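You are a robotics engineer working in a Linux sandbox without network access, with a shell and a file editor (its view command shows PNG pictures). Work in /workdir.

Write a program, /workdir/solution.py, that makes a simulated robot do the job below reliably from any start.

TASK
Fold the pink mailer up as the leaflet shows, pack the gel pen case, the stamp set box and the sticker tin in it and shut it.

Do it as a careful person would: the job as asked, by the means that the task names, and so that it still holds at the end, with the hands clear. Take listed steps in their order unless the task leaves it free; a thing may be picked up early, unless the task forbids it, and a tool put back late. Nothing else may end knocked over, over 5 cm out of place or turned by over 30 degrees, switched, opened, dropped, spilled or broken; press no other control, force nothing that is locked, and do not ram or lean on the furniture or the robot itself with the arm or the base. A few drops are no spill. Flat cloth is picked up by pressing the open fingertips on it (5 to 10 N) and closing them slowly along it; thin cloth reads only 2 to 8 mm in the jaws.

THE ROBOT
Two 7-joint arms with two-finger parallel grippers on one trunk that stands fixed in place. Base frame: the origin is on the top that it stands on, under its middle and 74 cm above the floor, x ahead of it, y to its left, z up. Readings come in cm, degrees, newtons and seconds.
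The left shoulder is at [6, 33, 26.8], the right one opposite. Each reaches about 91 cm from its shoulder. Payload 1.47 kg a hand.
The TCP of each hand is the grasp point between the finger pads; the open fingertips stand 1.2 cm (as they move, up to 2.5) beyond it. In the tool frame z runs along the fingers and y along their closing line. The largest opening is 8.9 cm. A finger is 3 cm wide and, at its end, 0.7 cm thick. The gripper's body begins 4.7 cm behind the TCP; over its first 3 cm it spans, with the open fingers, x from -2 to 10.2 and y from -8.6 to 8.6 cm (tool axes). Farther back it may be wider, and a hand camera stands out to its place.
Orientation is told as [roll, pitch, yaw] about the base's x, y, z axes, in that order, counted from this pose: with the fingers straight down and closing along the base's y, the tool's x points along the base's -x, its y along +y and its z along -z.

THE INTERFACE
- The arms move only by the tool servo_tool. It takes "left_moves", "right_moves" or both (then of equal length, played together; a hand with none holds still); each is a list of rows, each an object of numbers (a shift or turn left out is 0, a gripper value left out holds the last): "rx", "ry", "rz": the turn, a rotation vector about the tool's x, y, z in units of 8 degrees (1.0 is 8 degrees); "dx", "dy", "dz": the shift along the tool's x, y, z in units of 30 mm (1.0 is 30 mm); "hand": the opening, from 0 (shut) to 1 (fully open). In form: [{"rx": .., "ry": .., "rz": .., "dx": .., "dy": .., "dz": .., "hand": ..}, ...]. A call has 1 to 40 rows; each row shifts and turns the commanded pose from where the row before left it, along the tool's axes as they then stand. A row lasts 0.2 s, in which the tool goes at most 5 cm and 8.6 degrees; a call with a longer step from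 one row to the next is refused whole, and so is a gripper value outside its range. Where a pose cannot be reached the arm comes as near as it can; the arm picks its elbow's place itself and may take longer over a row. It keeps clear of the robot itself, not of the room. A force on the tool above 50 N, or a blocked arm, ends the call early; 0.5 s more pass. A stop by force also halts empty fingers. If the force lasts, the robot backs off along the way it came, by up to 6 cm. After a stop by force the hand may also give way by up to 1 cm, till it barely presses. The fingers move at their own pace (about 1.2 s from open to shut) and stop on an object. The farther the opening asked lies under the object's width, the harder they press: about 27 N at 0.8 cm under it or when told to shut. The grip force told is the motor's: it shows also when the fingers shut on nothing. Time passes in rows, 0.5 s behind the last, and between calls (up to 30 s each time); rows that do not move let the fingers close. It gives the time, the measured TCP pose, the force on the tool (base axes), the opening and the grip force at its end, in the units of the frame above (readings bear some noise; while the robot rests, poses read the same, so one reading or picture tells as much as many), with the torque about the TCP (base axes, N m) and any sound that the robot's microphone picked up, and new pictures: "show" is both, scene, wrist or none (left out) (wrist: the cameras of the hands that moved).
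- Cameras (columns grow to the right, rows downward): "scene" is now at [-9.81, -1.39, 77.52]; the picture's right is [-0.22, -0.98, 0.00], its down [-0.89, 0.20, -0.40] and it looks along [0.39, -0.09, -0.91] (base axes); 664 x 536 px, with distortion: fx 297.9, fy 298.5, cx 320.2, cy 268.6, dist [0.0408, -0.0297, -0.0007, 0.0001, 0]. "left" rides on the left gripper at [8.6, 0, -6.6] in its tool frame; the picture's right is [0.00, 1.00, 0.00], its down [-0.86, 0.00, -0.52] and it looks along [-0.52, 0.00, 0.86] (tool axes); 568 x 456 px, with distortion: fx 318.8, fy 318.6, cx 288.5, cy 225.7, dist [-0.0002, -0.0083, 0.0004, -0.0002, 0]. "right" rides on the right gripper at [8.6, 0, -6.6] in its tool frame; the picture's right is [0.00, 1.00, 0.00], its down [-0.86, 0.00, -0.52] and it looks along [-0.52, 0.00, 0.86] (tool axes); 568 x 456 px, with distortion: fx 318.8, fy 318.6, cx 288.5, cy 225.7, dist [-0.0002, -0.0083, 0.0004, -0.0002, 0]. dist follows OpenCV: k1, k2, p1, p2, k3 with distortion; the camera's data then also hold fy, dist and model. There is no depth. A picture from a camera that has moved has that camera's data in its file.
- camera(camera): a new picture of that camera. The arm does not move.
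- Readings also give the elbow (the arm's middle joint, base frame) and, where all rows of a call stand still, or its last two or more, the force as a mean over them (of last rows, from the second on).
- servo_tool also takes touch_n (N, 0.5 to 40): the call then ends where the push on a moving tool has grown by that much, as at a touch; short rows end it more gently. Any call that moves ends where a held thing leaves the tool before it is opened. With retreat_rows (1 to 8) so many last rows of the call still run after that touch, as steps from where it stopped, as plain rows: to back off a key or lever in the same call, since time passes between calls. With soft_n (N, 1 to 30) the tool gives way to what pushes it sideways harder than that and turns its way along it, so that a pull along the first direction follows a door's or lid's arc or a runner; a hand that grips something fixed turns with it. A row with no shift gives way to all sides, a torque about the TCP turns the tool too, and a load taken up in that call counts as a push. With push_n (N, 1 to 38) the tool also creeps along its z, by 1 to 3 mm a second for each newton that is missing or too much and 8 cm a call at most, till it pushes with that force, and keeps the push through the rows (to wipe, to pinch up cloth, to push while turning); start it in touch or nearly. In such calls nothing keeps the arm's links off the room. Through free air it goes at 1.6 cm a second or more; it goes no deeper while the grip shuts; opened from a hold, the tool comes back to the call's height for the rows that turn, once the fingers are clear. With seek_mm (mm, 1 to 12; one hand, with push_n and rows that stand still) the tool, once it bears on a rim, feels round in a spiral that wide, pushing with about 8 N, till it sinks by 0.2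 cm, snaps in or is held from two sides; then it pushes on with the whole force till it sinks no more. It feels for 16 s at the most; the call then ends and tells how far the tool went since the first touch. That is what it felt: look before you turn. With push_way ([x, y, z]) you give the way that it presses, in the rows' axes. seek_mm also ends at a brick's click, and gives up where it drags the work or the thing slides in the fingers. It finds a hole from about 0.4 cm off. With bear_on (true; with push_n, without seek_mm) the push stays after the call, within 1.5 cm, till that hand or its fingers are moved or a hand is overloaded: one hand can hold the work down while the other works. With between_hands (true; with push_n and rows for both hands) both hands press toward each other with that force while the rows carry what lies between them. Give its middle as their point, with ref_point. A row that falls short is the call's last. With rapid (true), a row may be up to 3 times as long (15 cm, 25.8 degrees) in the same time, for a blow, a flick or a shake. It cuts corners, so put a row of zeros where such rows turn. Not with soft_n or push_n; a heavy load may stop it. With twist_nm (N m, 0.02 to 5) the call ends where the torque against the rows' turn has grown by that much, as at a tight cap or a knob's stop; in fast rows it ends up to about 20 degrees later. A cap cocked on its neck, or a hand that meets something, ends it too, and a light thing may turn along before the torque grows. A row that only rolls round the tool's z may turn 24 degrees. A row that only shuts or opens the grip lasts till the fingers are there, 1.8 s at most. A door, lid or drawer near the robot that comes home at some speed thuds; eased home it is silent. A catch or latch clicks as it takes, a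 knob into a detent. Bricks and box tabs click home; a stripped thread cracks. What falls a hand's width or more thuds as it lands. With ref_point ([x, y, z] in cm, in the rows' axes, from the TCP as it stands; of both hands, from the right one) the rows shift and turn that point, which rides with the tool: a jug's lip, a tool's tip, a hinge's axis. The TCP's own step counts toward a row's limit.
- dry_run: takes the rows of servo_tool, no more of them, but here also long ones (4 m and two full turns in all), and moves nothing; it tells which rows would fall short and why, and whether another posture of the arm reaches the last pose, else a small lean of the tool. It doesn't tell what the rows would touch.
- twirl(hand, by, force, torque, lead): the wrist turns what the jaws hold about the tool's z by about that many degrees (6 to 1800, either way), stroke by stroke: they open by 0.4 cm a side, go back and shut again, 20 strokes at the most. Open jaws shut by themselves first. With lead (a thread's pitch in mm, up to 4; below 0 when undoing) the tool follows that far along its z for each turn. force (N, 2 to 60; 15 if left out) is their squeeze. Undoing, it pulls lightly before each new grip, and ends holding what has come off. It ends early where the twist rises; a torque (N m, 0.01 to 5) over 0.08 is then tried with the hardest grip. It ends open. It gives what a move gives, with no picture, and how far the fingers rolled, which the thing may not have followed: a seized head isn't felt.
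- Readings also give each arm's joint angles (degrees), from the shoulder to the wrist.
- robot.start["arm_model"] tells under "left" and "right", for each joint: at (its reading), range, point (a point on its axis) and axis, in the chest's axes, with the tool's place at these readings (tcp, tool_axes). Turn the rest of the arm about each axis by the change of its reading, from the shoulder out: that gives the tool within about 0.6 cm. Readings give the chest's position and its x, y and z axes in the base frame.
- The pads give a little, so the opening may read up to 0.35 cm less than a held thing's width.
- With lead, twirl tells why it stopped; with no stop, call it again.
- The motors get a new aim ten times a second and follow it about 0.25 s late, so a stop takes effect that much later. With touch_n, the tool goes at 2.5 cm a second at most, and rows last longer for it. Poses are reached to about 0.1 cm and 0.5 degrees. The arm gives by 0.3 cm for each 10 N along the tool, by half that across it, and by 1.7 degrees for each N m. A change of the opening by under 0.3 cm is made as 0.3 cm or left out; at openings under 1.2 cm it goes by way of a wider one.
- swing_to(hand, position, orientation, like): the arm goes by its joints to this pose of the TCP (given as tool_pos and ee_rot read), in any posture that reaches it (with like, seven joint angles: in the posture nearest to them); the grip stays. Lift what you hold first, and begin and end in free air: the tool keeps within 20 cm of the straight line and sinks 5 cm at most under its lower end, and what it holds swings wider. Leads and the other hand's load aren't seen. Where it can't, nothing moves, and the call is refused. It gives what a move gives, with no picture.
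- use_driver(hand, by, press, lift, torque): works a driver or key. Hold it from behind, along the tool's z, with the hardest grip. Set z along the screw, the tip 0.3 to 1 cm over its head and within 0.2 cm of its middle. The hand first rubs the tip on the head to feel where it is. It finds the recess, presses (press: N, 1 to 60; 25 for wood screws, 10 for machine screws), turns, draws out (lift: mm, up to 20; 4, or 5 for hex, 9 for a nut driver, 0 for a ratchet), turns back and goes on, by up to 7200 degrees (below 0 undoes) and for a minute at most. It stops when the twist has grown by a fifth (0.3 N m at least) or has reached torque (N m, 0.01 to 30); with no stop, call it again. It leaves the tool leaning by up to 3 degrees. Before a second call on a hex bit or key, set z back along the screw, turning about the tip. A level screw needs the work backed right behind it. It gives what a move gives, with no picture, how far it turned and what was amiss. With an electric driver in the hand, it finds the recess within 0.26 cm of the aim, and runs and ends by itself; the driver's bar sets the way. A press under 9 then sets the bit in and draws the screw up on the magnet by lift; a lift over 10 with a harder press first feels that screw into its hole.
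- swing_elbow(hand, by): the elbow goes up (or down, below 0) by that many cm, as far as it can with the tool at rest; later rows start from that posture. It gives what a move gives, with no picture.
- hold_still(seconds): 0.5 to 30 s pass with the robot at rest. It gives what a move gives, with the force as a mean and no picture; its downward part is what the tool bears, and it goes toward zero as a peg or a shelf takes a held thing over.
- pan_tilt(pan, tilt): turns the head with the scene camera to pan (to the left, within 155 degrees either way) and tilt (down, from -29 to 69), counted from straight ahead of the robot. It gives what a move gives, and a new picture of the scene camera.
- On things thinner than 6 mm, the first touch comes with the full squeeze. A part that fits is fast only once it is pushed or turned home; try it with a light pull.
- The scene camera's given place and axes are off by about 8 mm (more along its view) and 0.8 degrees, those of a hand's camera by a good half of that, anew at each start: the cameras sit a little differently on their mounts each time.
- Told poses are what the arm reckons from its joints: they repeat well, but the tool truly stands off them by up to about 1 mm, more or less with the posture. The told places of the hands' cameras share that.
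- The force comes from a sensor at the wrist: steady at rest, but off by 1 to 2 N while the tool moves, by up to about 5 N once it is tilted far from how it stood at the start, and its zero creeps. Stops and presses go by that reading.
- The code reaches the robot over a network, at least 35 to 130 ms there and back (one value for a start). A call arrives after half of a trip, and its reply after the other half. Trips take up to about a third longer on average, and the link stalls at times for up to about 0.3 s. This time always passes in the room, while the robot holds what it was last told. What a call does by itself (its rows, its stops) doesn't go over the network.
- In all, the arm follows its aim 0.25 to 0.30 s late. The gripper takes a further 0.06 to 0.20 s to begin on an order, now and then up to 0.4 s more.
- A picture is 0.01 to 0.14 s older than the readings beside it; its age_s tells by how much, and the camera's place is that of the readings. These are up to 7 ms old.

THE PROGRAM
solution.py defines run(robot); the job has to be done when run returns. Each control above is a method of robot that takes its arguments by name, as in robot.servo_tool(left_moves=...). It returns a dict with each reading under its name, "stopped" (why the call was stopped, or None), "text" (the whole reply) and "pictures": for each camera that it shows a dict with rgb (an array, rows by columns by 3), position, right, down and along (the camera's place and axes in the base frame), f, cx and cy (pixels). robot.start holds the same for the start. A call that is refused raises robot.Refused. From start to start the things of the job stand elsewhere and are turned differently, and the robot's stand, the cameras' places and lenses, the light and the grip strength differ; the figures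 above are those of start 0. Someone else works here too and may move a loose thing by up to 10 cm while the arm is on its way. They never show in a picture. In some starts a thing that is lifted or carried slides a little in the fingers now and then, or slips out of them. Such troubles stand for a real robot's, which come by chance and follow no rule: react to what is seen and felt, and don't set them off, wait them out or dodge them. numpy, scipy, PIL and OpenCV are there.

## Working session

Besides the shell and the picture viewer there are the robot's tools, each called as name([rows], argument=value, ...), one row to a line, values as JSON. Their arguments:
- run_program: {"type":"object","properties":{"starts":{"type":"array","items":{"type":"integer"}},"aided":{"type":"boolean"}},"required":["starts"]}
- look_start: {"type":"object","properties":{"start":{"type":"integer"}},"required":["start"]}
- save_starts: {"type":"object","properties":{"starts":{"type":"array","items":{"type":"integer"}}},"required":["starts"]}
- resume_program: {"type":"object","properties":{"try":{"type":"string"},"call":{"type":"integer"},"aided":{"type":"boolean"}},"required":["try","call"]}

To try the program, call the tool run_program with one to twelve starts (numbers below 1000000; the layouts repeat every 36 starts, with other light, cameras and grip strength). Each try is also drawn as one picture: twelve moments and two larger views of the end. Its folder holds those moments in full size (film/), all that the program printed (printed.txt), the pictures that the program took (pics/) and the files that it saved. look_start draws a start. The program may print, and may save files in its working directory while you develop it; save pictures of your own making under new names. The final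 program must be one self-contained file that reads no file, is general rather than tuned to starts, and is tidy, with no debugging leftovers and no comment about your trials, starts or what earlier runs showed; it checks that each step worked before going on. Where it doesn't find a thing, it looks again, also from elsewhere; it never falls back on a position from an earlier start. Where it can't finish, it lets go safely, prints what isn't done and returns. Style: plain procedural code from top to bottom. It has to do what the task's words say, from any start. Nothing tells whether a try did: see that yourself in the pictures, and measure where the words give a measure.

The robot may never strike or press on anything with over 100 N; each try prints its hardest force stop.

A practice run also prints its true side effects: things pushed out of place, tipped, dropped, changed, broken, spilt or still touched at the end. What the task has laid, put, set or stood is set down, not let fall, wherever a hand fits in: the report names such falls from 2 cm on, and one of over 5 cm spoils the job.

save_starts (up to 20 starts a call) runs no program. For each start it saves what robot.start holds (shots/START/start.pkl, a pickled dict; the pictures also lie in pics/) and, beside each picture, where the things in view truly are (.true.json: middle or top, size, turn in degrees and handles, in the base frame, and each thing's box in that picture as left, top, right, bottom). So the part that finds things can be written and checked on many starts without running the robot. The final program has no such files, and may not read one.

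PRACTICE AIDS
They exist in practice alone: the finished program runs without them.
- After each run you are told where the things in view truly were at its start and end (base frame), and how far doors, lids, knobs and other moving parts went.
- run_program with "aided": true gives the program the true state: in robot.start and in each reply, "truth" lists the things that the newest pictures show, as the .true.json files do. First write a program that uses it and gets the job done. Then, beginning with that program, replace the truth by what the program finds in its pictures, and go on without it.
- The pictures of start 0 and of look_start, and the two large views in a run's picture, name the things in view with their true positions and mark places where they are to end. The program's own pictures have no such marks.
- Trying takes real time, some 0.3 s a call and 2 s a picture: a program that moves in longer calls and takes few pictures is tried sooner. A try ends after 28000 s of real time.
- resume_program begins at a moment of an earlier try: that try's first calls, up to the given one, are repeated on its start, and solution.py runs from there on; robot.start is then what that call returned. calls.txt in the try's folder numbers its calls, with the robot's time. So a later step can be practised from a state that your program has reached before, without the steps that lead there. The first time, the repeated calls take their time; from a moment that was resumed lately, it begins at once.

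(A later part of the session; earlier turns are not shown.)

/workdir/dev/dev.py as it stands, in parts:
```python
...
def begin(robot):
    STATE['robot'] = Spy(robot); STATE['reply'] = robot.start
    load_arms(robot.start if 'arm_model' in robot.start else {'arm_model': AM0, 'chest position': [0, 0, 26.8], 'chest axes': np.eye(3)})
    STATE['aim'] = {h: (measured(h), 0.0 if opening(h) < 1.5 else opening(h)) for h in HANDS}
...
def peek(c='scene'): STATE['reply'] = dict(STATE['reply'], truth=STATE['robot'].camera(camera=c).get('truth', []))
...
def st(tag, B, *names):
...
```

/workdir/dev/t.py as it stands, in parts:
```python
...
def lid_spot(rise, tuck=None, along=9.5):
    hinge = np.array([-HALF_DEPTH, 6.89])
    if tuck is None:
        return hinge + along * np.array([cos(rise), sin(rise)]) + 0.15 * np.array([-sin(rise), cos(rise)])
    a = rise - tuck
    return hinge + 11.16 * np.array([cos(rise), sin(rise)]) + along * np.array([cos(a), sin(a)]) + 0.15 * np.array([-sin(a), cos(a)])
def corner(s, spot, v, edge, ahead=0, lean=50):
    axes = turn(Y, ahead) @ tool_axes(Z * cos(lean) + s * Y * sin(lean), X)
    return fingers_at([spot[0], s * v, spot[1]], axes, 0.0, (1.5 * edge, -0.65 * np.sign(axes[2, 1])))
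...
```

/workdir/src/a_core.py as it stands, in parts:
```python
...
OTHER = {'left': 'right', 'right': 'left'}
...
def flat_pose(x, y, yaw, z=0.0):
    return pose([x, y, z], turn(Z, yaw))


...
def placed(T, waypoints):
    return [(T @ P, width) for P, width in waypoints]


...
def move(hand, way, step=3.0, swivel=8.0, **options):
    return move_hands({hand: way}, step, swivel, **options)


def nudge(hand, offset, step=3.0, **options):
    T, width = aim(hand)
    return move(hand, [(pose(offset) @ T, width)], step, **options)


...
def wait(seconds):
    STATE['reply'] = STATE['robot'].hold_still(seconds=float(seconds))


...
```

```bash
cd /workdir; cat dev/t.py; cat dev/mk.py; cat dev/geo.py
```

```text
def roller(s, v, z, lean, width, u=0.5, ahead=4):
    axes = turn(Y, ahead) @ tool_axes(Z * cos(lean) + s * Y * sin(lean), X)
    return fingers_at([u, s * v, z], axes, width, (0, -s * np.sign(axes[1, 1]) * width / 2))
def straddle(s, v, z, width, u=0.0, ahead=4):
    return fingers_at([u, s * v, z], turn(Y, ahead) @ tool_axes(Z, X), width)
def finger(s, point, lean=52, back=0.0):
    return fingers_at(np.asarray(point) * [1, s, 1], turn(Z, s * back) @ tool_axes(Z * cos(lean) + s * Y * sin(lean), X))
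EAR_SWEEP = [(-2.6, 13.3), (1.0, 13.1), (3.5, 11.6), (5.2, 9.6), (5.0, 7.5), (4.0, 5.9), (2.9, 5.2)]
def ear_spot(end, inside, v, wall, up):
    return [end * (HALF_DEPTH + up * cos(wall) - inside * sin(wall)), v, CARD / 2 + up * sin(wall) + max(0, inside - 1.5) * cos(wall)]
def hold_ears(B, h):
    s = SIDE[h]; o = OTHER[h]
    move(h, placed(B, [finger(s, (0, 17, 13)), straddle(s, 9, 9.5, 4.0), straddle(s, 9, 1.7, 4.0, -0.2)])); peek(); st('around', B)
    move(h, placed(B, [straddle(s, 9.1, 1.7, 1.0, -0.2)]), 0.5); grip(h, 0); peek(); st('pinched', B)
    grip(o, 3); nudge(o, 8 * Z); peek(); st('other off', B)
    for z in (1.3, 0.9, 0.5):
        move(h, placed(B, [straddle(s, 9.25, z, 0, -0.1)]), 0.5); peek(); st('pressed', B)
def ears2(B, h):
    s = SIDE[h]; P = lambda pts, **k: placed(B, [finger(s, p, **k) for p in pts])
    swing(h, P([(8.4, 16, 12)])[0]); st('swung', B)
    move(h, P([ear_spot(1, e, v, 90, 3) for e, v in EAR_SWEEP])); wait(3); peek(); st('front ear', B)
    move(h, P([(1.0, 6, 3), (0, 9, 3.5), (0, 12, 5), (-1, 17.5, 4), (-9.5, 17.5, 3)]))
    way = [ear_spot(-1, e, v, 90, 1.8) for e, v in [(-3.3, 13.3)] + EAR_SWEEP[1:]]
    move(h, P(way[:1])); peek(); st('behind', B)
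    move(h, P(way[1:]))
    wait(3); peek(); st('back ear', B)
    move(h, P([(-1.8, 5.4, 3), (-1.0, 5.4, 9), (0, 17.5, 11)])); peek(); st('out', B)
ROLL = ((9.0, 11.0, 40, 5.0), (7.4, 10.0, 30, 4.8), (6.6, 8.8, 20, 4.6), (6.5, 7.0, 10, 4.5), (6.5, 5.8, 0, 4.4), (6.5, 4.2, 0, 3.9), (6.5, 2.3, 0, 3.5))
def side(B, h):
    s = SIDE[h]; o = OTHER[h]; P = lambda *rows: placed(B, [roller(s, *r) for r in rows]); G = inverse(B) @ aim(o)[0]
    move(h, P((26, 10, 45, 0)))
    move(o, [(B @ shift(z=1.5) @ about([0, -s * HALF_WIDTH, 0], s * X, 7) @ G, 0.0)], 1.0, 3); peek(); st('rocked', B)
    move(h, P((25, 1.5, 50, 0), (21.8, 1.5, 50, 0)), 1.5); st('under', B)
    move(o, [(B @ G, 0.0)], 1.0, 3); peek(); st('level', B)
    move(h, P(*[(9.7 + 12.3 * cos(a), 12.3 * sin(a), 45, np.interp(a, [10, 85], [0, 5.0])) for a in (25, 40, 55, 70, 85)]), 2.0); peek(); st('up', B)
    move(h, P(*ROLL), 1.0); peek(); st('plunged', B)
    move(h, P(*[(9.8 - w, 2.3, 0, w) for w in np.arange(3.1, 1.2, -0.3)]), 1.0); peek(); st('closing', B)
    move(h, P((8.75, 2.3, 0, 1.0))); grip(h, 0); peek(); st('squeezed', B)
    nudge(h, -0.3*Z); peek(); st('down', B)
    grip(h, 3); peek(); st('free', B)

def press_top(B, h):
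    s = SIDE[h]
    move(h, placed(B, [straddle(s, 9.25, 9, 3, 0.5), straddle(s, 8.8, 8.5, 0, 0.5)])); grip(h, 0)
    move(h, placed(B, [straddle(s, 8.8, 7.5, 0, 0.5)])); press_down(h, 22); peek(); st('top pressed', B)
    nudge(h, 3 * Z); peek(); st('top free', B)
ITEMS = [('gel pen case', 4.0, 1.6), ('stamp set box', 4.8, 1.7), ('sticker tin', 4.5, 1.6)]
def pack(B, h):
    s = SIDE[h]; level = 0.3
    where = dict(truth())
    for name, width, height in ITEMS:
        t = where[name]; a = t['yaw'] % 180
        axes = tool_axes(Z, s * np.array([cos(a), sin(a), 0])); c = np.r_[t['centre'][:2], 0]
        at = lambda z, w: fingers_at(c + z * Z, axes, w)
        move(h, [(shift(z=4) @ aim(h)[0], width + 2), at(14, width + 2), at(1.2, width + 2)], 4); grip(h, 0); st('gripped', B)
        G = aim(h)[0]; z0 = G[2, 3] - 0.6
        nudge(h, 12 * Z); wait(1); note('force', force(h))
        put = lambda z: (B @ pose([0, 0, z0 + z], tool_axes(Z, s * Y)), 0)
        move(h, [put(11)], 4); peek(); st('above', B, 'lid')
        for z in (3, 2, 1, 0.5, 0.1):
            if z + level < 7: move(h, [put(level + z)]); peek(); st('down', B, 'lid', 'back')
        grip(h, opening(h) + 0.7); peek(); st('open', B, 'lid', 'back'); nudge(h, 9 * Z); peek(); st('out', B, 'lid', 'back'); level += height

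WING_SWEEP = [(-2.8, 13.0), (1.3, 13.0), (4.0, 11.2), (5.6, 8.6), (5.0, 6.3), (3.6, 4.6), (1.7, 3.8)]
def wing(B, h):
    s = SIDE[h]; P = lambda pts, **k: placed(B, [finger(s, p, **k) for p in pts])
    move(h, P([(1, 19, 13), (-8.6, 19, 12.5)]))
    for e, v in WING_SWEEP:
        move(h, P([(e - HALF_DEPTH, v, 12.5)])); peek(); st('wing', B, 'wing', 'lid', 'back')
    wait(5); peek(); st('held', B, 'wing', 'lid')
    move(h, P([(0, 4.5, 12.5), (2.5, 7, 12.5), (3, 17, 13)])); peek(); st('out', B, 'wing', 'lid')
def rim(s, v, z, lean=20, width=FULL):
    return fingers_at([0, s * v, z], tool_axes(Z * cos(lean) + s * Y * sin(lean), s * Y), width, (-1.5, 0))
def hold_front(B, h, v):
    G = wall_grip(SIDE[h], v)
    swing(h, (B @ shift(z=7) @ G, 3)); grip(h, 3); move(h, [(B @ G, 3)]); move(h, [(B @ G, 0)]); grip(h, 0); peek(); st('front held', B)

def lid_spot(rise, tuck=None, along=9.5):
    hinge = np.array([-HALF_DEPTH, 6.89])
    if tuck is None:
        return hinge + along * np.array([cos(rise), sin(rise)]) + 0.15 * np.array([-sin(rise), cos(rise)])
    a = rise - tuck
    return hinge + 11.16 * np.array([cos(rise), sin(rise)]) + along * np.array([cos(a), sin(a)]) + 0.15 * np.array([-sin(a), cos(a)])
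def corner(s, spot, v, edge, ahead=0, lean=50):
    axes = turn(Y, ahead) @ tool_axes(Z * cos(lean) + s * Y * sin(lean), X)
    return fingers_at([spot[0], s * v, spot[1]], axes, 0.0, (1.5 * edge, -0.65 * np.sign(axes[2, 1])))
def shut(B, h):
    s = SIDE[h]; P = lambda *w: placed(B, w)
    move(h, P(corner(s, (0, 16.4), 18, 1), corner(s, (-7.5, 16.4), 18, 1), corner(s, (-7.5, 16.4), 6, 1)))
    for a in (80, 65, 50, 35, 20, 10, 1):
        move(h, P(corner(s, lid_spot(a), 6, 1)), 2.0); peek(); st('lid', B, 'wing', 'lid', 'back', 'tuck')
    wait(6)
    move(h, P(corner(s, lid_spot(1.5, 0, 3.5), 2, -1, 6)), 1.0); peek(); st('on tuck', B, 'wing', 'lid', 'back', 'tuck')
    for a, t in ((0.5, 0), (1.2, 15), (2.4, 30), (4.2, 45), (7.5, 60), (16, 78), (26, 94), (33, 107), (34, 116), (28, 116), (22, 113)):
        move(h, P(corner(s, lid_spot(a, t, 3.5), 2, -1, 6)), 0.7); peek(); st(f'{90-a} {t}', B, 'wing', 'lid', 'back', 'tuck')
    move(h, P(corner(s, lid_spot(22, 100, 3.5), 2, -1, 6), corner(s, (7, 8), 2, -1, 6), corner(s, (7, 14), 2, -1, 6)), 1.0); peek(); st('off', B, 'wing', 'lid', 'back', 'tuck')
    move(h, P(corner(s, (4, 14), 2, 1)))
    for a in (20, 12, 5, 0, -1.5):
        move(h, P(corner(s, lid_spot(a, None, 10), 2, 1)), 1.0); peek(); st('down', B, 'wing', 'lid', 'back', 'tuck')
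    wait(6); nudge(h, 5 * Z); peek(); st('free', B, 'wing', 'lid', 'back', 'tuck')
    nudge(OTHER[h], 5 * Z); wait(10); peek(); st('end', B)

def pushed(a, t, d, give):
    return lid_spot(a, t, d) - give * np.array([-sin(a - t), cos(a - t)])
def run(robot):
    begin(robot); B = flat_pose(40.8, -18.9, -6); h = 'right'; s = -1; P = lambda *w: placed(B, w); D = 4.4
    move(h, P(corner(s, lid_spot(1.5, 0, D), 2, -1, 6)), 1.0); peek(); st('on tuck', B, 'wing', 'lid', 'back', 'tuck')
    for a, t in ((1, 12), (1.8, 30), (3, 45), (5, 60), (9, 72), (17, 84), (27, 96), (33, 107), (34, 116), (28, 116), (25, 113)):
        move(h, P(corner(s, pushed(a, t, D, 0.5), 2, -1, 6)), 0.7); peek(); st(f'{90-a} {t}', B, 'lid', 'back', 'tuck')
    move(h, P(corner(s, lid_spot(25, 100, D), 2, -1, 6), corner(s, (7, 8), 2, -1, 6), corner(s, (7, 14), 2, -1, 6)), 1.0); peek(); st('off', B, 'wing', 'lid', 'back', 'tuck')
    move(h, P(corner(s, (4, 14), 2, 1)))
    for a in (20, 12, 5, 0, -1.5):
        move(h, P(corner(s, lid_spot(a, None, 10), 2, 1)), 1.0); peek(); st('down', B, 'lid', 'back', 'tuck')
    wait(6); nudge(h, 5 * Z); peek(); st('free', B, 'wing', 'lid', 'back', 'tuck')
    nudge(OTHER[h], 5 * Z); wait(10); peek(); st('end', B)
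# mk.py files... : joins src and experiment files into solution.py, with a table that tells the saved starts apart (experiments only)
import sys, glob, pickle, os, numpy as np
cache = pickle.load(open('keys.pkl', 'rb')) if os.path.exists('keys.pkl') else {}
src = ''.join(open(f).read() for f in sorted(glob.glob('../src/*.py'))+['dev.py']+sys.argv[1:])
if 'which(' in src: src += '''
KEYS = %r
def which(robot):
    im = robot.start['pictures']['scene']['rgb']; k = np.r_[im[:268].mean((0, 1)), im[268:].mean((0, 1))]
    return min(KEYS, key=lambda n: np.abs(k-KEYS[n]).sum())
''' % cache
open('../solution.py', 'w').write(src); compile(src, 'solution.py', 'exec')
# design-time collision checks and drawings
import sys; sys.path.insert(0,'/workdir/dev')
import numpy as np, cv2, pickle
def note(*a): print(*a)
for f in ['a_core','b_arm','c_blank']: exec(open(f'/workdir/src/{f}.py').read())
def boxpts(lo,hi,d=0.5):
    g=[np.linspace(a,b,max(2,int(abs(b-a)/d)+1)) for a,b in zip(lo,hi)]
    P=np.stack(np.meshgrid(*g,indexing='ij'),-1); m=np.ones(P.shape[:3],bool); m[1:-1,1:-1,1:-1]=False
    return P[m]
def rod(a,b,hx,r):
    out=[]
    for t in np.linspace(0,1,10):
        c=np.array(a)*(1-t)+np.array(b)*t
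        for an in range(0,360,45):
            for x in (-hx,0,hx): out.append([x,c[0]+r*cos(an),c[1]+r*sin(an)])
    return np.array(out)
def hand_parts(w):
    t=tip_length(w); parts={}
    for s in (1,-1):
        m=np.array([1,s,1]); k='+' if s>0 else '-'
        parts['tip'+k]=boxpts([-1.5,w/2,t-1],[1.5,w/2+.65,t],.3)*m
        parts['fin'+k]=np.vstack([boxpts([-1.5,w/2,t-4.5],[1.5,w/2+.65,t-1]),boxpts([-.8,w/2,t-4.5],[.8,w/2+1.4,t-1])])*m
        o=(w/2+2.6,t-6.1); b=(3.5,-9.1); mid=((o[0]+b[0])/2+1.4*(o[1]-b[1])/5.5,(o[1]+b[1])/2-1.4*(o[0]-b[0])/5.5)
        parts['kn'+k]=np.vstack([rod((w/2+1.1,t-4.6),o,1.2,.7),rod(o,mid,1.0,.75),rod(mid,b,1,.75),rod((w/2+1.1,t-4.6),(2,-7.6),1.5,.6)])*m
    parts['palm']=np.vstack([boxpts([-2,-2.5,-7.7],[2,2.5,-4.7]),boxpts([-3.75,-4.6,-15],[3.75,4.6,-7.7],.8)])
    parts['box']=boxpts([-6,-2,-12.6],[-3.75,2,-8.6],.8)
    parts['cam']=np.vstack([boxpts([7,-2.3,-9],[10.7,2.3,-4.7]),boxpts([3,-2,-12],[9,2,-8],.8)])
    parts['wrist']=boxpts([-4.3,-4.3,-28],[4.3,4.3,-15],1)
    return parts
def poly_dist(P,poly):
    poly=np.array(poly,float); a=poly; b=np.roll(poly,-1,0); e=b-a
    d=P[:,None,:2]-a; t=np.clip((d*e).sum(-1)/(e*e).sum(-1),0,1); dist=np.linalg.norm(d-t[...,None]*e,axis=-1).min(1)
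    cr=e[:,0]*d[...,1]-e[:,1]*d[...,0]; ins=(cr>=0).all(1)|(cr<=0).all(1)
    dz=np.abs(P[:,2]-.15)-.15
    return np.where(ins,dz,np.hypot(dist,np.maximum(dz,0)))
def clearance(wp,folds,B=np.eye(4),lim=1.0,other=None):
    out={}; pp=panel_poses(folds)
    for k,P in hand_parts(wp[1]).items():
        W=apply(wp[0],P)
        if W[:,2].min()<lim: out[k,'table']=W[:,2].min()
        for n,T in pp.items():
            d=poly_dist(apply(inverse(B@T),W),PANELS[n][3]).min()
            if d<lim: out[k,n]=d
        if other is not None:
            from scipy.spatial import cKDTree
            O=cKDTree(np.vstack([apply(other[0],Q) for Q in hand_parts(other[1]).values()])); d=O.query(W)[0].min()
            if d<lim+2: out[k,'hand']=d
    return ' '.join(f'{a}/{b}={d:.1f}' for (a,b),d in out.items())
def draw(wps,folds,B=np.eye(4),az=30,el=30,s=9,size=(420,380),c=(0,3,8)):
    im=np.full((size[1],size[0],3),235,np.uint8); e=np.array([cos(az)*cos(el),sin(az)*cos(el),sin(el)]); r=np.array([-sin(az),cos(az),0]); u=np.cross(e,r)
    pr=lambda P:np.stack([size[0]/2+s*(P-c)@r,size[1]/2-s*(P-c)@u],-1)
    items=[]
    for n,T in panel_poses(folds).items():
        P=apply(B@T,[(x,y,.15) for x,y in PANELS[n][3]]); cv2.polylines(im,[pr(P).astype(np.int32)],True,(80,60,200),1,cv2.LINE_AA)
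    for wp,col in zip(wps,[(0,0,0),(160,90,0)]):
        for k,P in hand_parts(wp[1]).items():
            cv2.polylines(im,[cv2.convexHull(pr(apply(wp[0],P)).astype(np.int32))],True,col,1,cv2.LINE_AA)
    return im
```

resume_program(try="042_start37", call=264, aided=true)

```text
start 37: the program ran to its end; ended at 346 s after 43 calls; force stops 0; side effects: order box lid is still touched; order box flap is still touched; picture: runs/043_start37/film.png
truly, at the start (base frame, cm): pink mailer middle [34.3, -18.9, 0.2], turned 84.0 degrees; gel pen case middle [21.3, 22.8, 1.4], turned 74.0 degrees; pink mailer inside top [33.9, -18.8, 0.3], turned 84.0 degrees; stamp set box middle [29.5, 20.4, 1.5], turned 74.0 degrees; sticker tin middle [37.6, 18.1, 1.4], turned 74.0 degrees; order board middle [29.5, 20.4, 0.3], turned 74.0 degrees; pink mailer right inner wall middle [36.6, 1.2, 0.2], turned to 0.0 degrees (shut 90.0, open 0.0); pink mailer right outer wall middle [35.8, -6.0, 0.2], turned to -0.0 degrees (shut 90.0, open 0.0); pink mailer right front ear middle [44.5, -8.2, 0.2], turned to -0.0 degrees (shut 90.0, open 0.0); pink mailer right wall top middle [36.2, -2.4, 0.2], turned to 0.0 degrees (shut 90.0, open 0.0); pink mailer front wall middle [43.3, -19.9, 0.2], turned to 0.0 degrees (shut 90.0, open 0.0); pink mailer right back ear middle [26.7, -6.2, 0.2], turned to 0.0 degrees (shut 90.0, open 0.0); pink mailer back wall middle [25.2, -17.9, 0.2], turned to -0.0 degrees (shut 90.0, open 0.0); pink mailer right lid wing middle [17.6, -6.0, 0.2], turned to 0.0 degrees (shut 90.0, open 0.0); pink mailer left front ear middle [41.9, -31.6, 0.2], turned to -0.0 degrees (shut 90.0, open 0.0); pink mailer left outer wall middle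 [32.8, -31.8, 0.2], turned to -0.0 degrees (shut 90.0, open 0.0)
truly, at the end (base frame, cm): pink mailer middle [40.6, -19.1, 0.2], turned 82.0 degrees; gel pen case middle [21.3, 22.8, 1.4], turned 74.0 degrees; stamp set box middle [29.5, 20.4, 1.5], turned 74.0 degrees; sticker tin middle [37.6, 18.1, 1.4], turned 74.0 degrees; pink mailer right wall top middle [41.9, -9.9, 6.9], turned to 90.3 degrees (shut 90.0, open 0.0); pink mailer right lid wing middle [42.2, -11.2, 7.0], turned to 99.3 degrees (shut 90.0, open 0.0); pink mailer tuck flap middle [48.0, -20.1, 12.0], turned to 19.4 degrees (shut 90.0, open 0.0); pink mailer lid middle [40.0, -19.0, 9.3], turned to 63.4 degrees (shut 90.0, open 0.0); pink mailer right outer wall middle [42.0, -9.6, 3.5], turned to 89.6 degrees (shut 90.0, open 0.0); pink mailer left lid wing middle [39.9, -27.1, 7.1], turned to 100.8 degrees (shut 90.0, open 0.0); pink mailer left wall top middle [39.3, -28.3, 6.9], turned to 83.0 degrees (shut 90.0, open 0.0); pink mailer front wall middle [46.2, -19.9, 3.5], turned to 90.7 degrees (shut 90.0, open 0.0); pink mailer left inner wall middle [39.3, -27.9, 3.6], turned to 96.3 degrees (shut 90.0, open 0.0); pink mailer left front ear middle [42.4, -28.7, 3.3], turned to 89.5 degrees (shut 90.0, open 0.0); pink mailer left outer wall middle [39.2, -28.6, 3.5], turned to 89.6 degrees (shut 90.0, open 0.0); pink mailer left back ear middle [36.2, -27.8, 3.3], turned to 89.5 degrees (shut 90.0, open 0.0)
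truly, parts that move: pink mailer right inner wall turns from 90 (shut) to 0 (open) degrees: 0 at the start, 0 to 89.1 on the way, 89.1 at the end; pink mailer right outer wall turns from 90 (shut) to 0 (open) degrees: -0 at the start, -0 to 90.4 on the way, 89.6 at the end; pink mailer right front ear turns from 90 (shut) to 0 (open) degrees: -0 at the start, -0 to -0 on the way, -0 at the end; pink mailer right wall top turns from 90 (shut) to 0 (open) degrees: 0 at the start, 0 to 90.3 on the way, 90.3 at the end; pink mailer front wall turns from 90 (shut) to 0 (open) degrees: 0 at the start, 0 to 91.2 on the way, 90.7 at the end; pink mailer right back ear turns from 90 (shut) to 0 (open) degrees: 0 at the start, 0 to 90.2 on the way, 89.5 at the end; pink mailer back wall turns from 90 (shut) to 0 (open) degrees: -0 at the start, -0 to 91.1 on the way, 91.1 at the end; pink mailer right lid wing turns from 90 (shut) to 0 (open) degrees: 0 at the start, 0 to 99.6 on the way, 99.3 at the end
```

```bash
cd /workdir; d=$(ls -d runs/* | tail -1); echo $d; cat $d/log.txt
```

```text
runs/043_start37
on tuck t306 L(0.3 10.6 6.42 w9.0 F -4 3 26) R(11.4 -1.6 7.75 w0.0 F 3 -0 2) lw=99 tuck=2 lbe=90 lid=87 back=91 rw=101 box(0.0 -0.1 0.2 y0 t0)
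89 12 t307 L(0.3 10.6 6.42 w9.0 F -4 3 25) R(11.2 -1.6 6.37 w0.0 F 3 -0 7) tuck=15 lbe=90 lid=88 back=91 box(0.0 -0.1 0.2 y0 t0)
88.2 30 t308 L(0.3 10.6 6.42 w9.0 F -3 3 25) R(10.9 -1.6 5.40 w0.0 F 5 -0 7) tuck=29 lbe=90 lid=87 box(0.0 -0.1 0.2 y0 t0)
87 45 t309 L(0.3 10.6 6.41 w9.0 F -4 3 25) R(10.3 -1.6 4.82 w0.0 F 7 0 6) tuck=41 lbe=90 lid=87 box(0.0 -0.1 0.2 y0 t0)
85 60 t310 L(0.3 10.5 6.40 w9.0 F -4 3 25) R(9.6 -1.8 4.58 w0.0 F 10 0 5) tuck=50 lbe=90 lid=86 box(-0.1 -0.1 0.2 y-1 t0)
81 72 t311 L(0.2 10.5 6.38 w9.1 F -4 3 25) R(9.0 -1.9 4.99 w0.0 F 10 -1 2) tuck=52 lbe=90 lid=86 box(-0.2 -0.1 0.2 y-2 t0)
73 84 t313 L(0.2 10.5 6.37 w9.1 F -5 3 25) R(8.2 -1.8 6.39 w0.0 F 8 -0 3) tuck=38 lbe=90 lid=88 box(-0.3 -0.1 0.2 y-2 t0)
63 96 t314 L(0.2 10.5 6.36 w9.1 F -4 3 25) R(7.0 -1.6 8.02 w0.0 F 5 -0 2) tuck=26 lbe=90 lid=85 box(-0.3 -0.1 0.2 y-2 t0)
57 107 t315 L(0.2 10.5 6.36 w9.1 F -5 3 25) R(6.0 -1.6 8.96 w0.0 F 3 0 2) tuck=25 lbe=90 lid=81 box(-0.3 -0.1 0.2 y-2 t0)
56 116 t316 L(0.2 10.5 6.36 w9.1 F -4 3 24) R(5.3 -1.6 9.05 w0.0 F 4 -0 2) tuck=25 lbe=90 lid=81 box(-0.3 -0.1 0.2 y-2 t0)
62 116 t317 L(0.2 10.5 6.35 w9.1 F -4 3 24) R(5.5 -1.6 7.98 w0.0 F 4 -0 2) tuck=25 lbe=90 lid=86 box(-0.3 -0.2 0.2 y-2 t0)
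65 113 t318 L(0.2 10.5 6.35 w9.1 F -4 3 24) R(5.7 -1.6 7.60 w0.0 F 2 -1 5) tuck=23 lbe=90 lid=88 box(-0.3 -0.2 0.2 y-2 t0)
off t321 L(0.2 10.5 6.35 w9.1 F -4 3 24) R(8.6 -1.6 14.24 w0.0 F 3 -0 1) lw=99 tuck=23 lbe=90 lid=57 rw=101 back=91 box(-0.3 -0.2 0.2 y-2 t0)
down t323 L(0.2 10.5 6.35 w9.1 F -4 3 24) R(2.1 -1.6 10.80 w0.0 F 3 -0 1) lbe=90 lid=69 tuck=23 box(-0.3 -0.2 0.2 y-2 t0)
down t324 L(0.2 10.5 6.35 w9.1 F -4 3 24) R(2.6 -1.6 9.53 w0.0 F 3 0 2) lid=77 lbe=90 tuck=23 box(-0.3 -0.2 0.2 y-2 t0)
down t325 L(0.2 10.5 6.35 w9.1 F -4 3 24) R(2.8 -1.7 8.27 w0.0 F 3 -0 2) lid=84 lbe=90 tuck=23 box(-0.2 -0.2 0.2 y-2 t0)
down t326 L(0.2 10.5 6.35 w9.1 F -4 3 24) R(2.8 -1.7 7.65 w0.0 F 1 -0 9) lid=88 lbe=90 tuck=22 box(-0.2 -0.2 0.2 y-2 t0)
down t327 L(0.2 10.5 6.35 w9.1 F -4 2 24) R(2.8 -1.7 7.63 w0.0 F -2 -0 15) lid=88 lbe=90 tuck=20 box(-0.2 -0.2 0.2 y-2 t0)
free t335 L(0.2 10.5 6.34 w9.1 F -4 2 24) R(2.8 -1.6 12.18 w0.0 F 3 -0 1) lw=99 lbe=90 tuck=19 lid=63 rw=101 box(-0.2 -0.2 0.2 y-2 t0)
stopped: stopped in row 2 (left hand): the held thing left the tool; the commanded pose is now the measured one
end t346 L(-0.2 10.7 9.59 w8.8 F -0 0 0) R(2.8 -1.6 12.19 w0.0 F 3 -0 1) lt=90 lw=99 tuck=19 lid=63 lo=90 li=89 lbe=90 rw=101 rt=83 front=91 ri=96 rfe=90 box(-0.2 -0.2 0.2 y-2 t0)
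```

```bash
cd /workdir/dev; cp f10.py t.py; cat >> t.py <<'E'

def run(robot):
    begin(robot); B = flat_pose(40.8, -18.9, -6); h = 'right'; s = -1; P = lambda *w: placed(B, w)
    def go(pts, tag, step=1.0):
        for p in pts:
            move(h, P(corner(s, p, 2, -1, 6)), step); peek(); st(f'{tag} {p}', B, 'lid', 'back', 'tuck')
    go([(9.7, 7.3), (9.7, 4.5), (9.7, 1.8)], 'down')
    go([(8.9, 2.6), (8.0, 4.0), (6.9, 5.8), (5.8, 7.4), (4.4, 7.8)], 'fold')
    wait(6)
    go([(6.5, 7.8), (9, 8), (11, 9)], 'off')
    go([(8.5, 10.3), (6.8, 10.3), (5.5, 10.5), (4.2, 10.5), (4.2, 9), (4.5, 7.5)], 'in')
    go([(7, 8), (7, 14)], 'off')
    move(h, P(corner(s, (4, 14), 2, 1)))
    for a in (20, 12, 5, 0, -1.5):
        move(h, P(corner(s, lid_spot(a, None, 10), 2, 1)), 1.0); peek(); st('down', B, 'lid', 'back', 'tuck')
    wait(6); nudge(h, 5 * Z); peek(); st('free', B, 'wing', 'lid', 'back', 'tuck')
    nudge(OTHER[h], 5 * Z); wait(10); peek(); st('end', B)
E
python3 mk.py t.py
```

```text
(no output)
```

resume_program(try="042_start37", call=264, aided=true)

```text
start 37: the program ran to its end; ended at 360 s after 56 calls; force stops 0; side effects: none; picture: runs/044_start37/film.png
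truly, at the start (base frame, cm): pink mailer middle [34.3, -18.9, 0.2], turned 84.0 degrees; gel pen case middle [21.3, 22.8, 1.4], turned 74.0 degrees; pink mailer inside top [33.9, -18.8, 0.3], turned 84.0 degrees; stamp set box middle [29.5, 20.4, 1.5], turned 74.0 degrees; sticker tin middle [37.6, 18.1, 1.4], turned 74.0 degrees; order board middle [29.5, 20.4, 0.3], turned 74.0 degrees; pink mailer right inner wall middle [36.6, 1.2, 0.2], turned to 0.0 degrees (shut 90.0, open 0.0); pink mailer right outer wall middle [35.8, -6.0, 0.2], turned to -0.0 degrees (shut 90.0, open 0.0); pink mailer right front ear middle [44.5, -8.2, 0.2], turned to -0.0 degrees (shut 90.0, open 0.0); pink mailer right wall top middle [36.2, -2.4, 0.2], turned to 0.0 degrees (shut 90.0, open 0.0); pink mailer front wall middle [43.3, -19.9, 0.2], turned to 0.0 degrees (shut 90.0, open 0.0); pink mailer right back ear middle [26.7, -6.2, 0.2], turned to 0.0 degrees (shut 90.0, open 0.0); pink mailer back wall middle [25.2, -17.9, 0.2], turned to -0.0 degrees (shut 90.0, open 0.0); pink mailer right lid wing middle [17.6, -6.0, 0.2], turned to 0.0 degrees (shut 90.0, open 0.0); pink mailer left front ear middle [41.9, -31.6, 0.2], turned to -0.0 degrees (shut 90.0, open 0.0); pink mailer left outer wall middle [32.8, -31.8, 0.2], turned to -0.0 degrees (shut 90.0, open 0.0)
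truly, at the end (base frame, cm): pink mailer middle [36.7, -19.6, 0.2], turned 63.0 degrees; gel pen case middle [21.3, 22.8, 1.4], turned 74.0 degrees; pink mailer inside top [36.4, -19.4, 0.3], turned 63.0 degrees; stamp set box middle [29.5, 20.4, 1.5], turned 74.0 degrees; sticker tin middle [37.6, 18.1, 1.4], turned 74.0 degrees; pink mailer tuck flap middle [39.4, -20.9, 16.2], turned to 62.2 degrees (shut 90.0, open 0.0); pink mailer right lid wing middle [39.7, -12.0, 10.4], turned to 99.3 degrees (shut 90.0, open 0.0); pink mailer right wall top middle [41.0, -11.3, 6.9], turned to 90.1 degrees (shut 90.0, open 0.0); pink mailer right outer wall middle [41.1, -11.0, 3.5], turned to 89.6 degrees (shut 90.0, open 0.0); pink mailer right inner wall middle [40.8, -11.7, 3.6], turned to 89.3 degrees (shut 90.0, open 0.0); pink mailer lid middle [34.2, -18.2, 11.6], turned to 32.0 degrees (shut 90.0, open 0.0); pink mailer front wall middle [41.8, -22.2, 3.5], turned to 90.6 degrees (shut 90.0, open 0.0); pink mailer left wall top middle [32.5, -27.8, 6.9], turned to 83.1 degrees (shut 90.0, open 0.0); pink mailer left inner wall middle [32.6, -27.4, 3.6], turned to 96.2 degrees (shut 90.0, open 0.0); pink mailer back wall middle [31.6, -16.9, 3.5], turned to 89.4 degrees (shut 90.0, open 0.0); pink mailer left outer wall middle [32.3, -28.1, 3.5], turned to 89.6 degrees (shut 90.0, open 0.0)
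truly, parts that move: pink mailer right inner wall turns from 90 (shut) to 0 (open) degrees: 0 at the start, 0 to 89.3 on the way, 89.3 at the end; pink mailer right outer wall turns from 90 (shut) to 0 (open) degrees: -0 at the start, -0 to 90.4 on the way, 89.6 at the end; pink mailer right front ear turns from 90 (shut) to 0 (open) degrees: -0 at the start, -0 to -0 on the way, -0 at the end; pink mailer right wall top turns from 90 (shut) to 0 (open) degrees: 0 at the start, 0 to 90.3 on the way, 90.1 at the end; pink mailer front wall turns from 90 (shut) to 0 (open) degrees: 0 at the start, 0 to 91.1 on the way, 90.6 at the end; pink mailer right back ear turns from 90 (shut) to 0 (open) degrees: 0 at the start, 0 to 0 on the way, 0 at the end; pink mailer back wall turns from 90 (shut) to 0 (open) degrees: -0 at the start, -0 to 91.1 on the way, 89.4 at the end; pink mailer right lid wing turns from 90 (shut) to 0 (open) degrees: 0 at the start, 0 to 99.5 on the way, 99.3 at the end
```

```bash
cd /workdir; d=$(ls -d runs/* | tail -1); echo $d; cat $d/log.txt | sed 's/ L([^)]*)//'
```

```text
runs/044_start37
down (9.7, 7.3) t306 R(11.2 -1.6 7.60 w0.0 F 3 -0 2) tuck=2 lid=88 back=91 box(0.0 -0.1 0.2 y0 t0)
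down (9.7, 4.5) t307 R(11.4 -1.6 5.06 w0.0 F 3 -0 6) tuck=31 lid=87 back=91 box(0.0 -0.1 0.2 y0 t0)
down (9.7, 1.8) t308 R(11.4 -1.7 2.15 w0.0 F 6 -0 2) tuck=45 lid=87 back=90 box(0.0 -0.1 0.2 y0 t0)
fold (8.9, 2.6) t309 R(10.8 -1.8 2.89 w0.0 F 8 -1 1) tuck=50 lid=86 back=87 box(0.0 -0.1 0.2 y-1 t0)
fold (8.0, 4.0) t310 R(9.8 -1.8 4.28 w0.0 F 7 -1 1) tuck=68 lid=76 back=87 box(-0.1 -0.1 0.2 y-1 t0)
fold (6.9, 5.8) t311 R(8.7 -1.8 6.12 w0.0 F 6 -0 1) tuck=83 lid=64 back=87 box(-0.1 -0.1 0.2 y-1 t0)
fold (5.8, 7.4) t312 R(7.4 -1.7 7.65 w0.0 F 6 -1 1) tuck=94 lid=54 back=87 box(-0.1 -0.1 0.2 y-1 t0)
fold (4.4, 7.8) t314 R(6.0 -1.6 8.05 w0.0 F 6 -1 1) tuck=108 lid=48 back=87 box(-0.1 -0.1 0.2 y-1 t0)
off (6.5, 7.8) t321 R(8.0 -1.6 8.16 w0.0 F 4 -0 1) tuck=87 lid=50 back=89 box(-0.1 -0.1 0.2 y-1 t0)
off (9, 8) t323 R(10.5 -1.6 8.29 w0.0 F 3 -0 1) tuck=63 lid=52 back=89 box(-0.1 -0.1 0.2 y-1 t0)
off (11, 9) t324 R(12.5 -1.6 9.34 w0.0 F 3 -0 1) tuck=63 lid=52 back=89 box(-0.1 -0.1 0.2 y-1 t0)
in (8.5, 10.3) t325 R(10.1 -1.6 10.58 w0.0 F 3 -0 1) tuck=63 lid=52 back=90 box(0.0 -0.1 0.2 y-1 t0)
in (6.8, 10.3) t326 R(8.4 -1.6 10.59 w0.0 F 4 0 1) tuck=80 lid=45 back=89 box(0.0 -0.1 0.2 y-1 t0)
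in (5.5, 10.5) t327 R(7.1 -1.6 10.76 w0.0 F 5 0 1) tuck=91 lid=40 back=88 box(0.0 -0.1 0.2 y-1 t0)
in (4.2, 10.5) t328 R(5.7 -1.6 10.78 w0.0 F 5 0 1) tuck=104 lid=36 back=88 box(0.0 -0.1 0.2 y-1 t0)
in (4.2, 9) t329 R(5.8 -1.6 9.33 w0.0 F 5 -0 1) tuck=108 lid=40 back=88 box(0.0 -0.1 0.2 y-1 t0)
in (4.5, 7.5) t330 R(6.1 -1.6 7.79 w0.0 F 5 -0 1) tuck=109 lid=48 back=88 box(-0.1 -0.1 0.2 y-1 t0)
off (7, 8) t332 R(8.5 -1.5 8.28 w0.0 F 3 -0 1) tuck=80 lid=50 back=89 box(-0.1 -0.1 0.2 y-1 t0)
off (7, 14) t334 R(8.6 -1.7 14.27 w0.0 F 3 -0 1) tuck=60 lid=40 back=89 box(0.0 -0.1 0.2 y-1 t0)
stopped: stopped in row 4 (left hand): the held thing left the tool; the commanded pose is now the measured one
down t337 R(2.0 -1.6 10.89 w0.0 F 4 -0 1) tuck=71 lid=27 back=89 box(-3.3 -1.1 0.2 y-19 t0)
down t338 R(2.6 -1.7 9.66 w0.0 F 4 -1 1) tuck=70 lid=32 back=89 box(-3.6 -1.1 0.2 y-20 t0)
down t339 R(2.8 -1.7 8.47 w0.0 F 4 -2 2) tuck=74 lid=34 back=89 box(-3.8 -1.1 0.2 y-21 t0)
down t340 R(2.8 -1.7 7.53 w0.0 F 4 -2 2) tuck=80 lid=38 back=89 box(-3.9 -1.1 0.2 y-21 t0)
down t341 R(2.8 -1.7 7.32 w0.0 F 3 -3 2) tuck=82 lid=38 back=89 box(-3.9 -1.1 0.2 y-21 t0)
free t348 R(2.8 -1.7 12.34 w0.0 F 3 0 1) tuck=62 lw=99 lid=32 rw=101 back=89 box(-4.0 -1.0 0.2 y-21 t0)
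end t360 R(2.8 -1.7 12.34 w0.0 F 3 0 1) tuck=62 lw=99 lt=90 lo=90 lid=32 front=91 rw=101 rt=83 rfe=90 ri=96 ro=90 back=89 box(-4.0 -1.1 0.2 y-21 t0)
```

```bash
cd /workdir/dev; python3 - <<'E'
s=open('t.py').read()
s=s.replace("""    go([(6.5, 7.8), (9, 8), (11, 9)], 'off')
    go([(8.5, 10.3), (6.8, 10.3), (5.5, 10.5), (4.2, 10.5), (4.2, 9), (4.5, 7.5)], 'in')
    go([(7, 8), (7, 14)], 'off')
    move(h, P(corner(s, (4, 14), 2, 1)))""","""    go([(6.5, 7.6), (10, 8), (10.5, 14), (6.3, 14.5)], 'off', 2)
    go([(6.3, 12), (5.6, 10.8), (4.4, 10.3), (4.3, 9), (4.5, 7.5)], 'in')
    go([(7, 8), (7, 14)], 'off')
    move(h, P(corner(s, (4, 14), 2, 1)))""")
s=s.replace("wait(6)\n    go([(6.5, 7.6)","wait(2)\n    go([(6.5, 7.6)")
open('t.py','w').write(s)
E
python3 mk.py t.py
```

```text
(no output)
```

resume_program(try="042_start37", call=264, aided=true)

```text
start 37: the program ran to its end; ended at 355 s after 56 calls; force stops 0; side effects: none; picture: runs/045_start37/film.png
truly, at the start (base frame, cm): pink mailer middle [34.3, -18.9, 0.2], turned 84.0 degrees; gel pen case middle [21.3, 22.8, 1.4], turned 74.0 degrees; pink mailer inside top [33.9, -18.8, 0.3], turned 84.0 degrees; stamp set box middle [29.5, 20.4, 1.5], turned 74.0 degrees; sticker tin middle [37.6, 18.1, 1.4], turned 74.0 degrees; order board middle [29.5, 20.4, 0.3], turned 74.0 degrees; pink mailer right inner wall middle [36.6, 1.2, 0.2], turned to 0.0 degrees (shut 90.0, open 0.0); pink mailer right outer wall middle [35.8, -6.0, 0.2], turned to -0.0 degrees (shut 90.0, open 0.0); pink mailer right front ear middle [44.5, -8.2, 0.2], turned to -0.0 degrees (shut 90.0, open 0.0); pink mailer right wall top middle [36.2, -2.4, 0.2], turned to 0.0 degrees (shut 90.0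, open 0.0); pink mailer front wall middle [43.3, -19.9, 0.2], turned to 0.0 degrees (shut 90.0, open 0.0); pink mailer right back ear middle [26.7, -6.2, 0.2], turned to 0.0 degrees (shut 90.0, open 0.0); pink mailer back wall middle [25.2, -17.9, 0.2], turned to -0.0 degrees (shut 90.0, open 0.0); pink mailer right lid wing middle [17.6, -6.0, 0.2], turned to 0.0 degrees (shut 90.0, open 0.0); pink mailer left front ear middle [41.9, -31.6, 0.2], turned to -0.0 degrees (shut 90.0, open 0.0); pink mailer left outer wall middle [32.8, -31.8, 0.2], turned to -0.0 degrees (shut 90.0, open 0.0)
truly, at the end (base frame, cm): gel pen case middle [21.3, 22.8, 1.4], turned 74.0 degrees; stamp set box middle [29.5, 20.4, 1.5], turned 74.0 degrees; sticker tin middle [37.6, 18.1, 1.4], turned 74.0 degrees; pink mailer right wall top middle [41.9, -9.8, 6.9], turned to 90.3 degrees (shut 90.0, open 0.0); pink mailer right lid wing middle [41.6, -11.0, 4.2], turned to 99.4 degrees (shut 90.0, open 0.0); pink mailer right outer wall middle [42.0, -9.5, 3.5], turned to 89.6 degrees (shut 90.0, open 0.0); pink mailer right inner wall middle [41.9, -10.2, 3.6], turned to 89.1 degrees (shut 90.0, open 0.0); pink mailer lid middle [40.6, -19.0, 6.7], turned to 91.5 degrees (shut 90.0, open 0.0); pink mailer left wall top middle [39.6, -28.2, 6.9], turned to 83.2 degrees (shut 90.0, open 0.0); pink mailer left lid wing middle [39.6, -26.9, 4.3], turned to 100.8 degrees (shut 90.0, open 0.0); pink mailer tuck flap middle [46.2, -19.7, 3.5], turned to 88.1 degrees (shut 90.0, open 0.0); pink mailer front wall middle [46.5, -19.7, 3.5], turned to 89.9 degrees (shut 90.0, open 0.0); pink mailer left inner wall middle [39.7, -27.9, 3.6], turned to 96.1 degrees (shut 90.0, open 0.0); pink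 mailer left outer wall middle [39.6, -28.6, 3.5], turned to 89.6 degrees (shut 90.0, open 0.0); pink mailer back wall middle [35.1, -18.3, 3.5], turned to 90.2 degrees (shut 90.0, open 0.0); order board middle [29.5, 20.4, 0.3], turned 74.0 degrees
truly, parts that move: pink mailer right inner wall turns from 90 (shut) to 0 (open) degrees: 0 at the start, 0 to 89.1 on the way, 89.1 at the end; pink mailer right outer wall turns from 90 (shut) to 0 (open) degrees: -0 at the start, -0 to 90.4 on the way, 89.6 at the end; pink mailer right front ear turns from 90 (shut) to 0 (open) degrees: -0 at the start, -0 to -0 on the way, -0 at the end; pink mailer right wall top turns from 90 (shut) to 0 (open) degrees: 0 at the start, 0 to 90.3 on the way, 90.3 at the end; pink mailer front wall turns from 90 (shut) to 0 (open) degrees: 0 at the start, 0 to 91.1 on the way, 89.9 at the end; pink mailer right back ear turns from 90 (shut) to 0 (open) degrees: 0 at the start, 0 to 0 on the way, 0 at the end; pink mailer back wall turns from 90 (shut) to 0 (open) degrees: -0 at the start, -0 to 91.1 on the way, 90.2 at the end; pink mailer right lid wing turns from 90 (shut) to 0 (open) degrees: 0 at the start, 0 to 99.5 on the way, 99.4 at the end
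```

```bash
cd /workdir; d=$(ls -d runs/* | tail -1); echo $d; cat $d/log.txt | sed 's/ L([^)]*)//' | tail -22
```

```text
runs/045_start37
fold (6.9, 5.8) t312 R(8.7 -1.8 6.10 w0.0 F 6 -2 1) tuck=82 lid=65 back=87 box(-0.1 -0.1 0.2 y-1 t0)
fold (5.8, 7.4) t312 R(7.5 -1.7 7.71 w0.0 F 6 -1 1) tuck=93 lid=54 back=87 box(-0.1 -0.1 0.2 y-1 t0)
fold (4.4, 7.8) t314 R(6.0 -1.6 8.12 w0.0 F 6 -0 1) tuck=107 lid=48 back=87 box(-0.1 -0.1 0.2 y-1 t0)
off (6.5, 7.6) t317 R(8.0 -1.6 7.93 w0.0 F 4 0 1) tuck=87 lid=51 back=89 box(-0.1 -0.1 0.2 y-1 t0)
off (10, 8) t318 R(11.6 -1.5 8.24 w0.0 F 3 -0 1) tuck=59 lid=52 back=89 box(-0.1 -0.1 0.2 y-1 t0)
off (10.5, 14) t320 R(12.0 -1.6 14.26 w0.0 F 3 -0 1) tuck=59 lid=52 back=90 box(-0.1 -0.1 0.2 y-1 t0)
off (6.3, 14.5) t321 R(7.9 -1.6 14.76 w0.0 F 3 -0 1) tuck=59 lid=52 back=90 box(-0.1 -0.1 0.2 y-1 t0)
in (6.3, 12) t322 R(7.9 -1.5 12.29 w0.0 F 4 -0 2) tuck=62 lid=54 back=90 box(0.0 -0.1 0.2 y-1 t0)
in (5.6, 10.8) t323 R(7.2 -1.6 11.13 w0.0 F 5 -1 2) tuck=80 lid=56 back=89 box(0.0 -0.1 0.2 y-1 t0)
in (4.4, 10.3) t324 R(6.0 -1.6 10.62 w0.0 F 6 1 2) tuck=100 lid=56 back=88 box(-0.1 -0.1 0.2 y-1 t0)
in (4.3, 9) t325 R(6.0 -1.6 9.35 w0.0 F 7 0 2) tuck=107 lid=63 back=88 box(-0.1 -0.1 0.2 y-1 t0)
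in (4.5, 7.5) t326 R(6.2 -1.6 7.81 w0.0 F 6 -1 2) tuck=107 lid=71 back=88 box(-0.1 -0.1 0.2 y-1 t0)
off (7, 8) t328 R(8.5 -1.7 8.27 w0.0 F 3 -0 1) tuck=102 lid=70 back=88 box(-0.1 -0.1 0.2 y-1 t0)
off (7, 14) t330 R(8.6 -1.6 14.30 w0.0 F 3 -0 1) tuck=102 lid=70 back=88 box(-0.1 -0.1 0.2 y-1 t0)
down t332 R(2.1 -1.6 10.93 w0.0 F 3 0 3) lid=71 tuck=102 back=89 box(0.0 -0.1 0.2 y-1 t0)
down t333 R(2.5 -1.6 9.53 w0.0 F 3 -0 2) lid=78 tuck=99 back=90 box(0.0 -0.1 0.2 y-1 t0)
down t334 R(2.7 -1.7 8.33 w0.0 F 2 -0 2) lid=85 tuck=94 back=90 box(0.0 -0.1 0.2 y-1 t0)
down t335 R(2.8 -1.7 7.45 w0.0 F 4 -0 2) lid=90 tuck=89 back=90 box(0.0 -0.1 0.2 y-1 t0)
down t336 R(2.8 -1.7 7.26 w0.0 F 3 0 2) lid=92 tuck=88 back=90 box(0.0 -0.1 0.2 y-1 t0)
free t344 R(2.7 -1.6 12.15 w0.0 F 3 0 1) lw=99 lid=92 rw=101 tuck=88 back=90 box(0.0 -0.1 0.2 y-1 t0)
stopped: stopped in row 2 (left hand): the held thing left the tool; the commanded pose is now the measured one
end t355 R(2.8 -1.6 12.14 w0.0 F 3 0 1) lt=90 lw=99 lo=90 lid=92 rt=83 rw=101 tuck=88 front=90 ri=96 rfe=90 ro=90 back=90 box(0.0 -0.1 0.2 y-1 t0)
```

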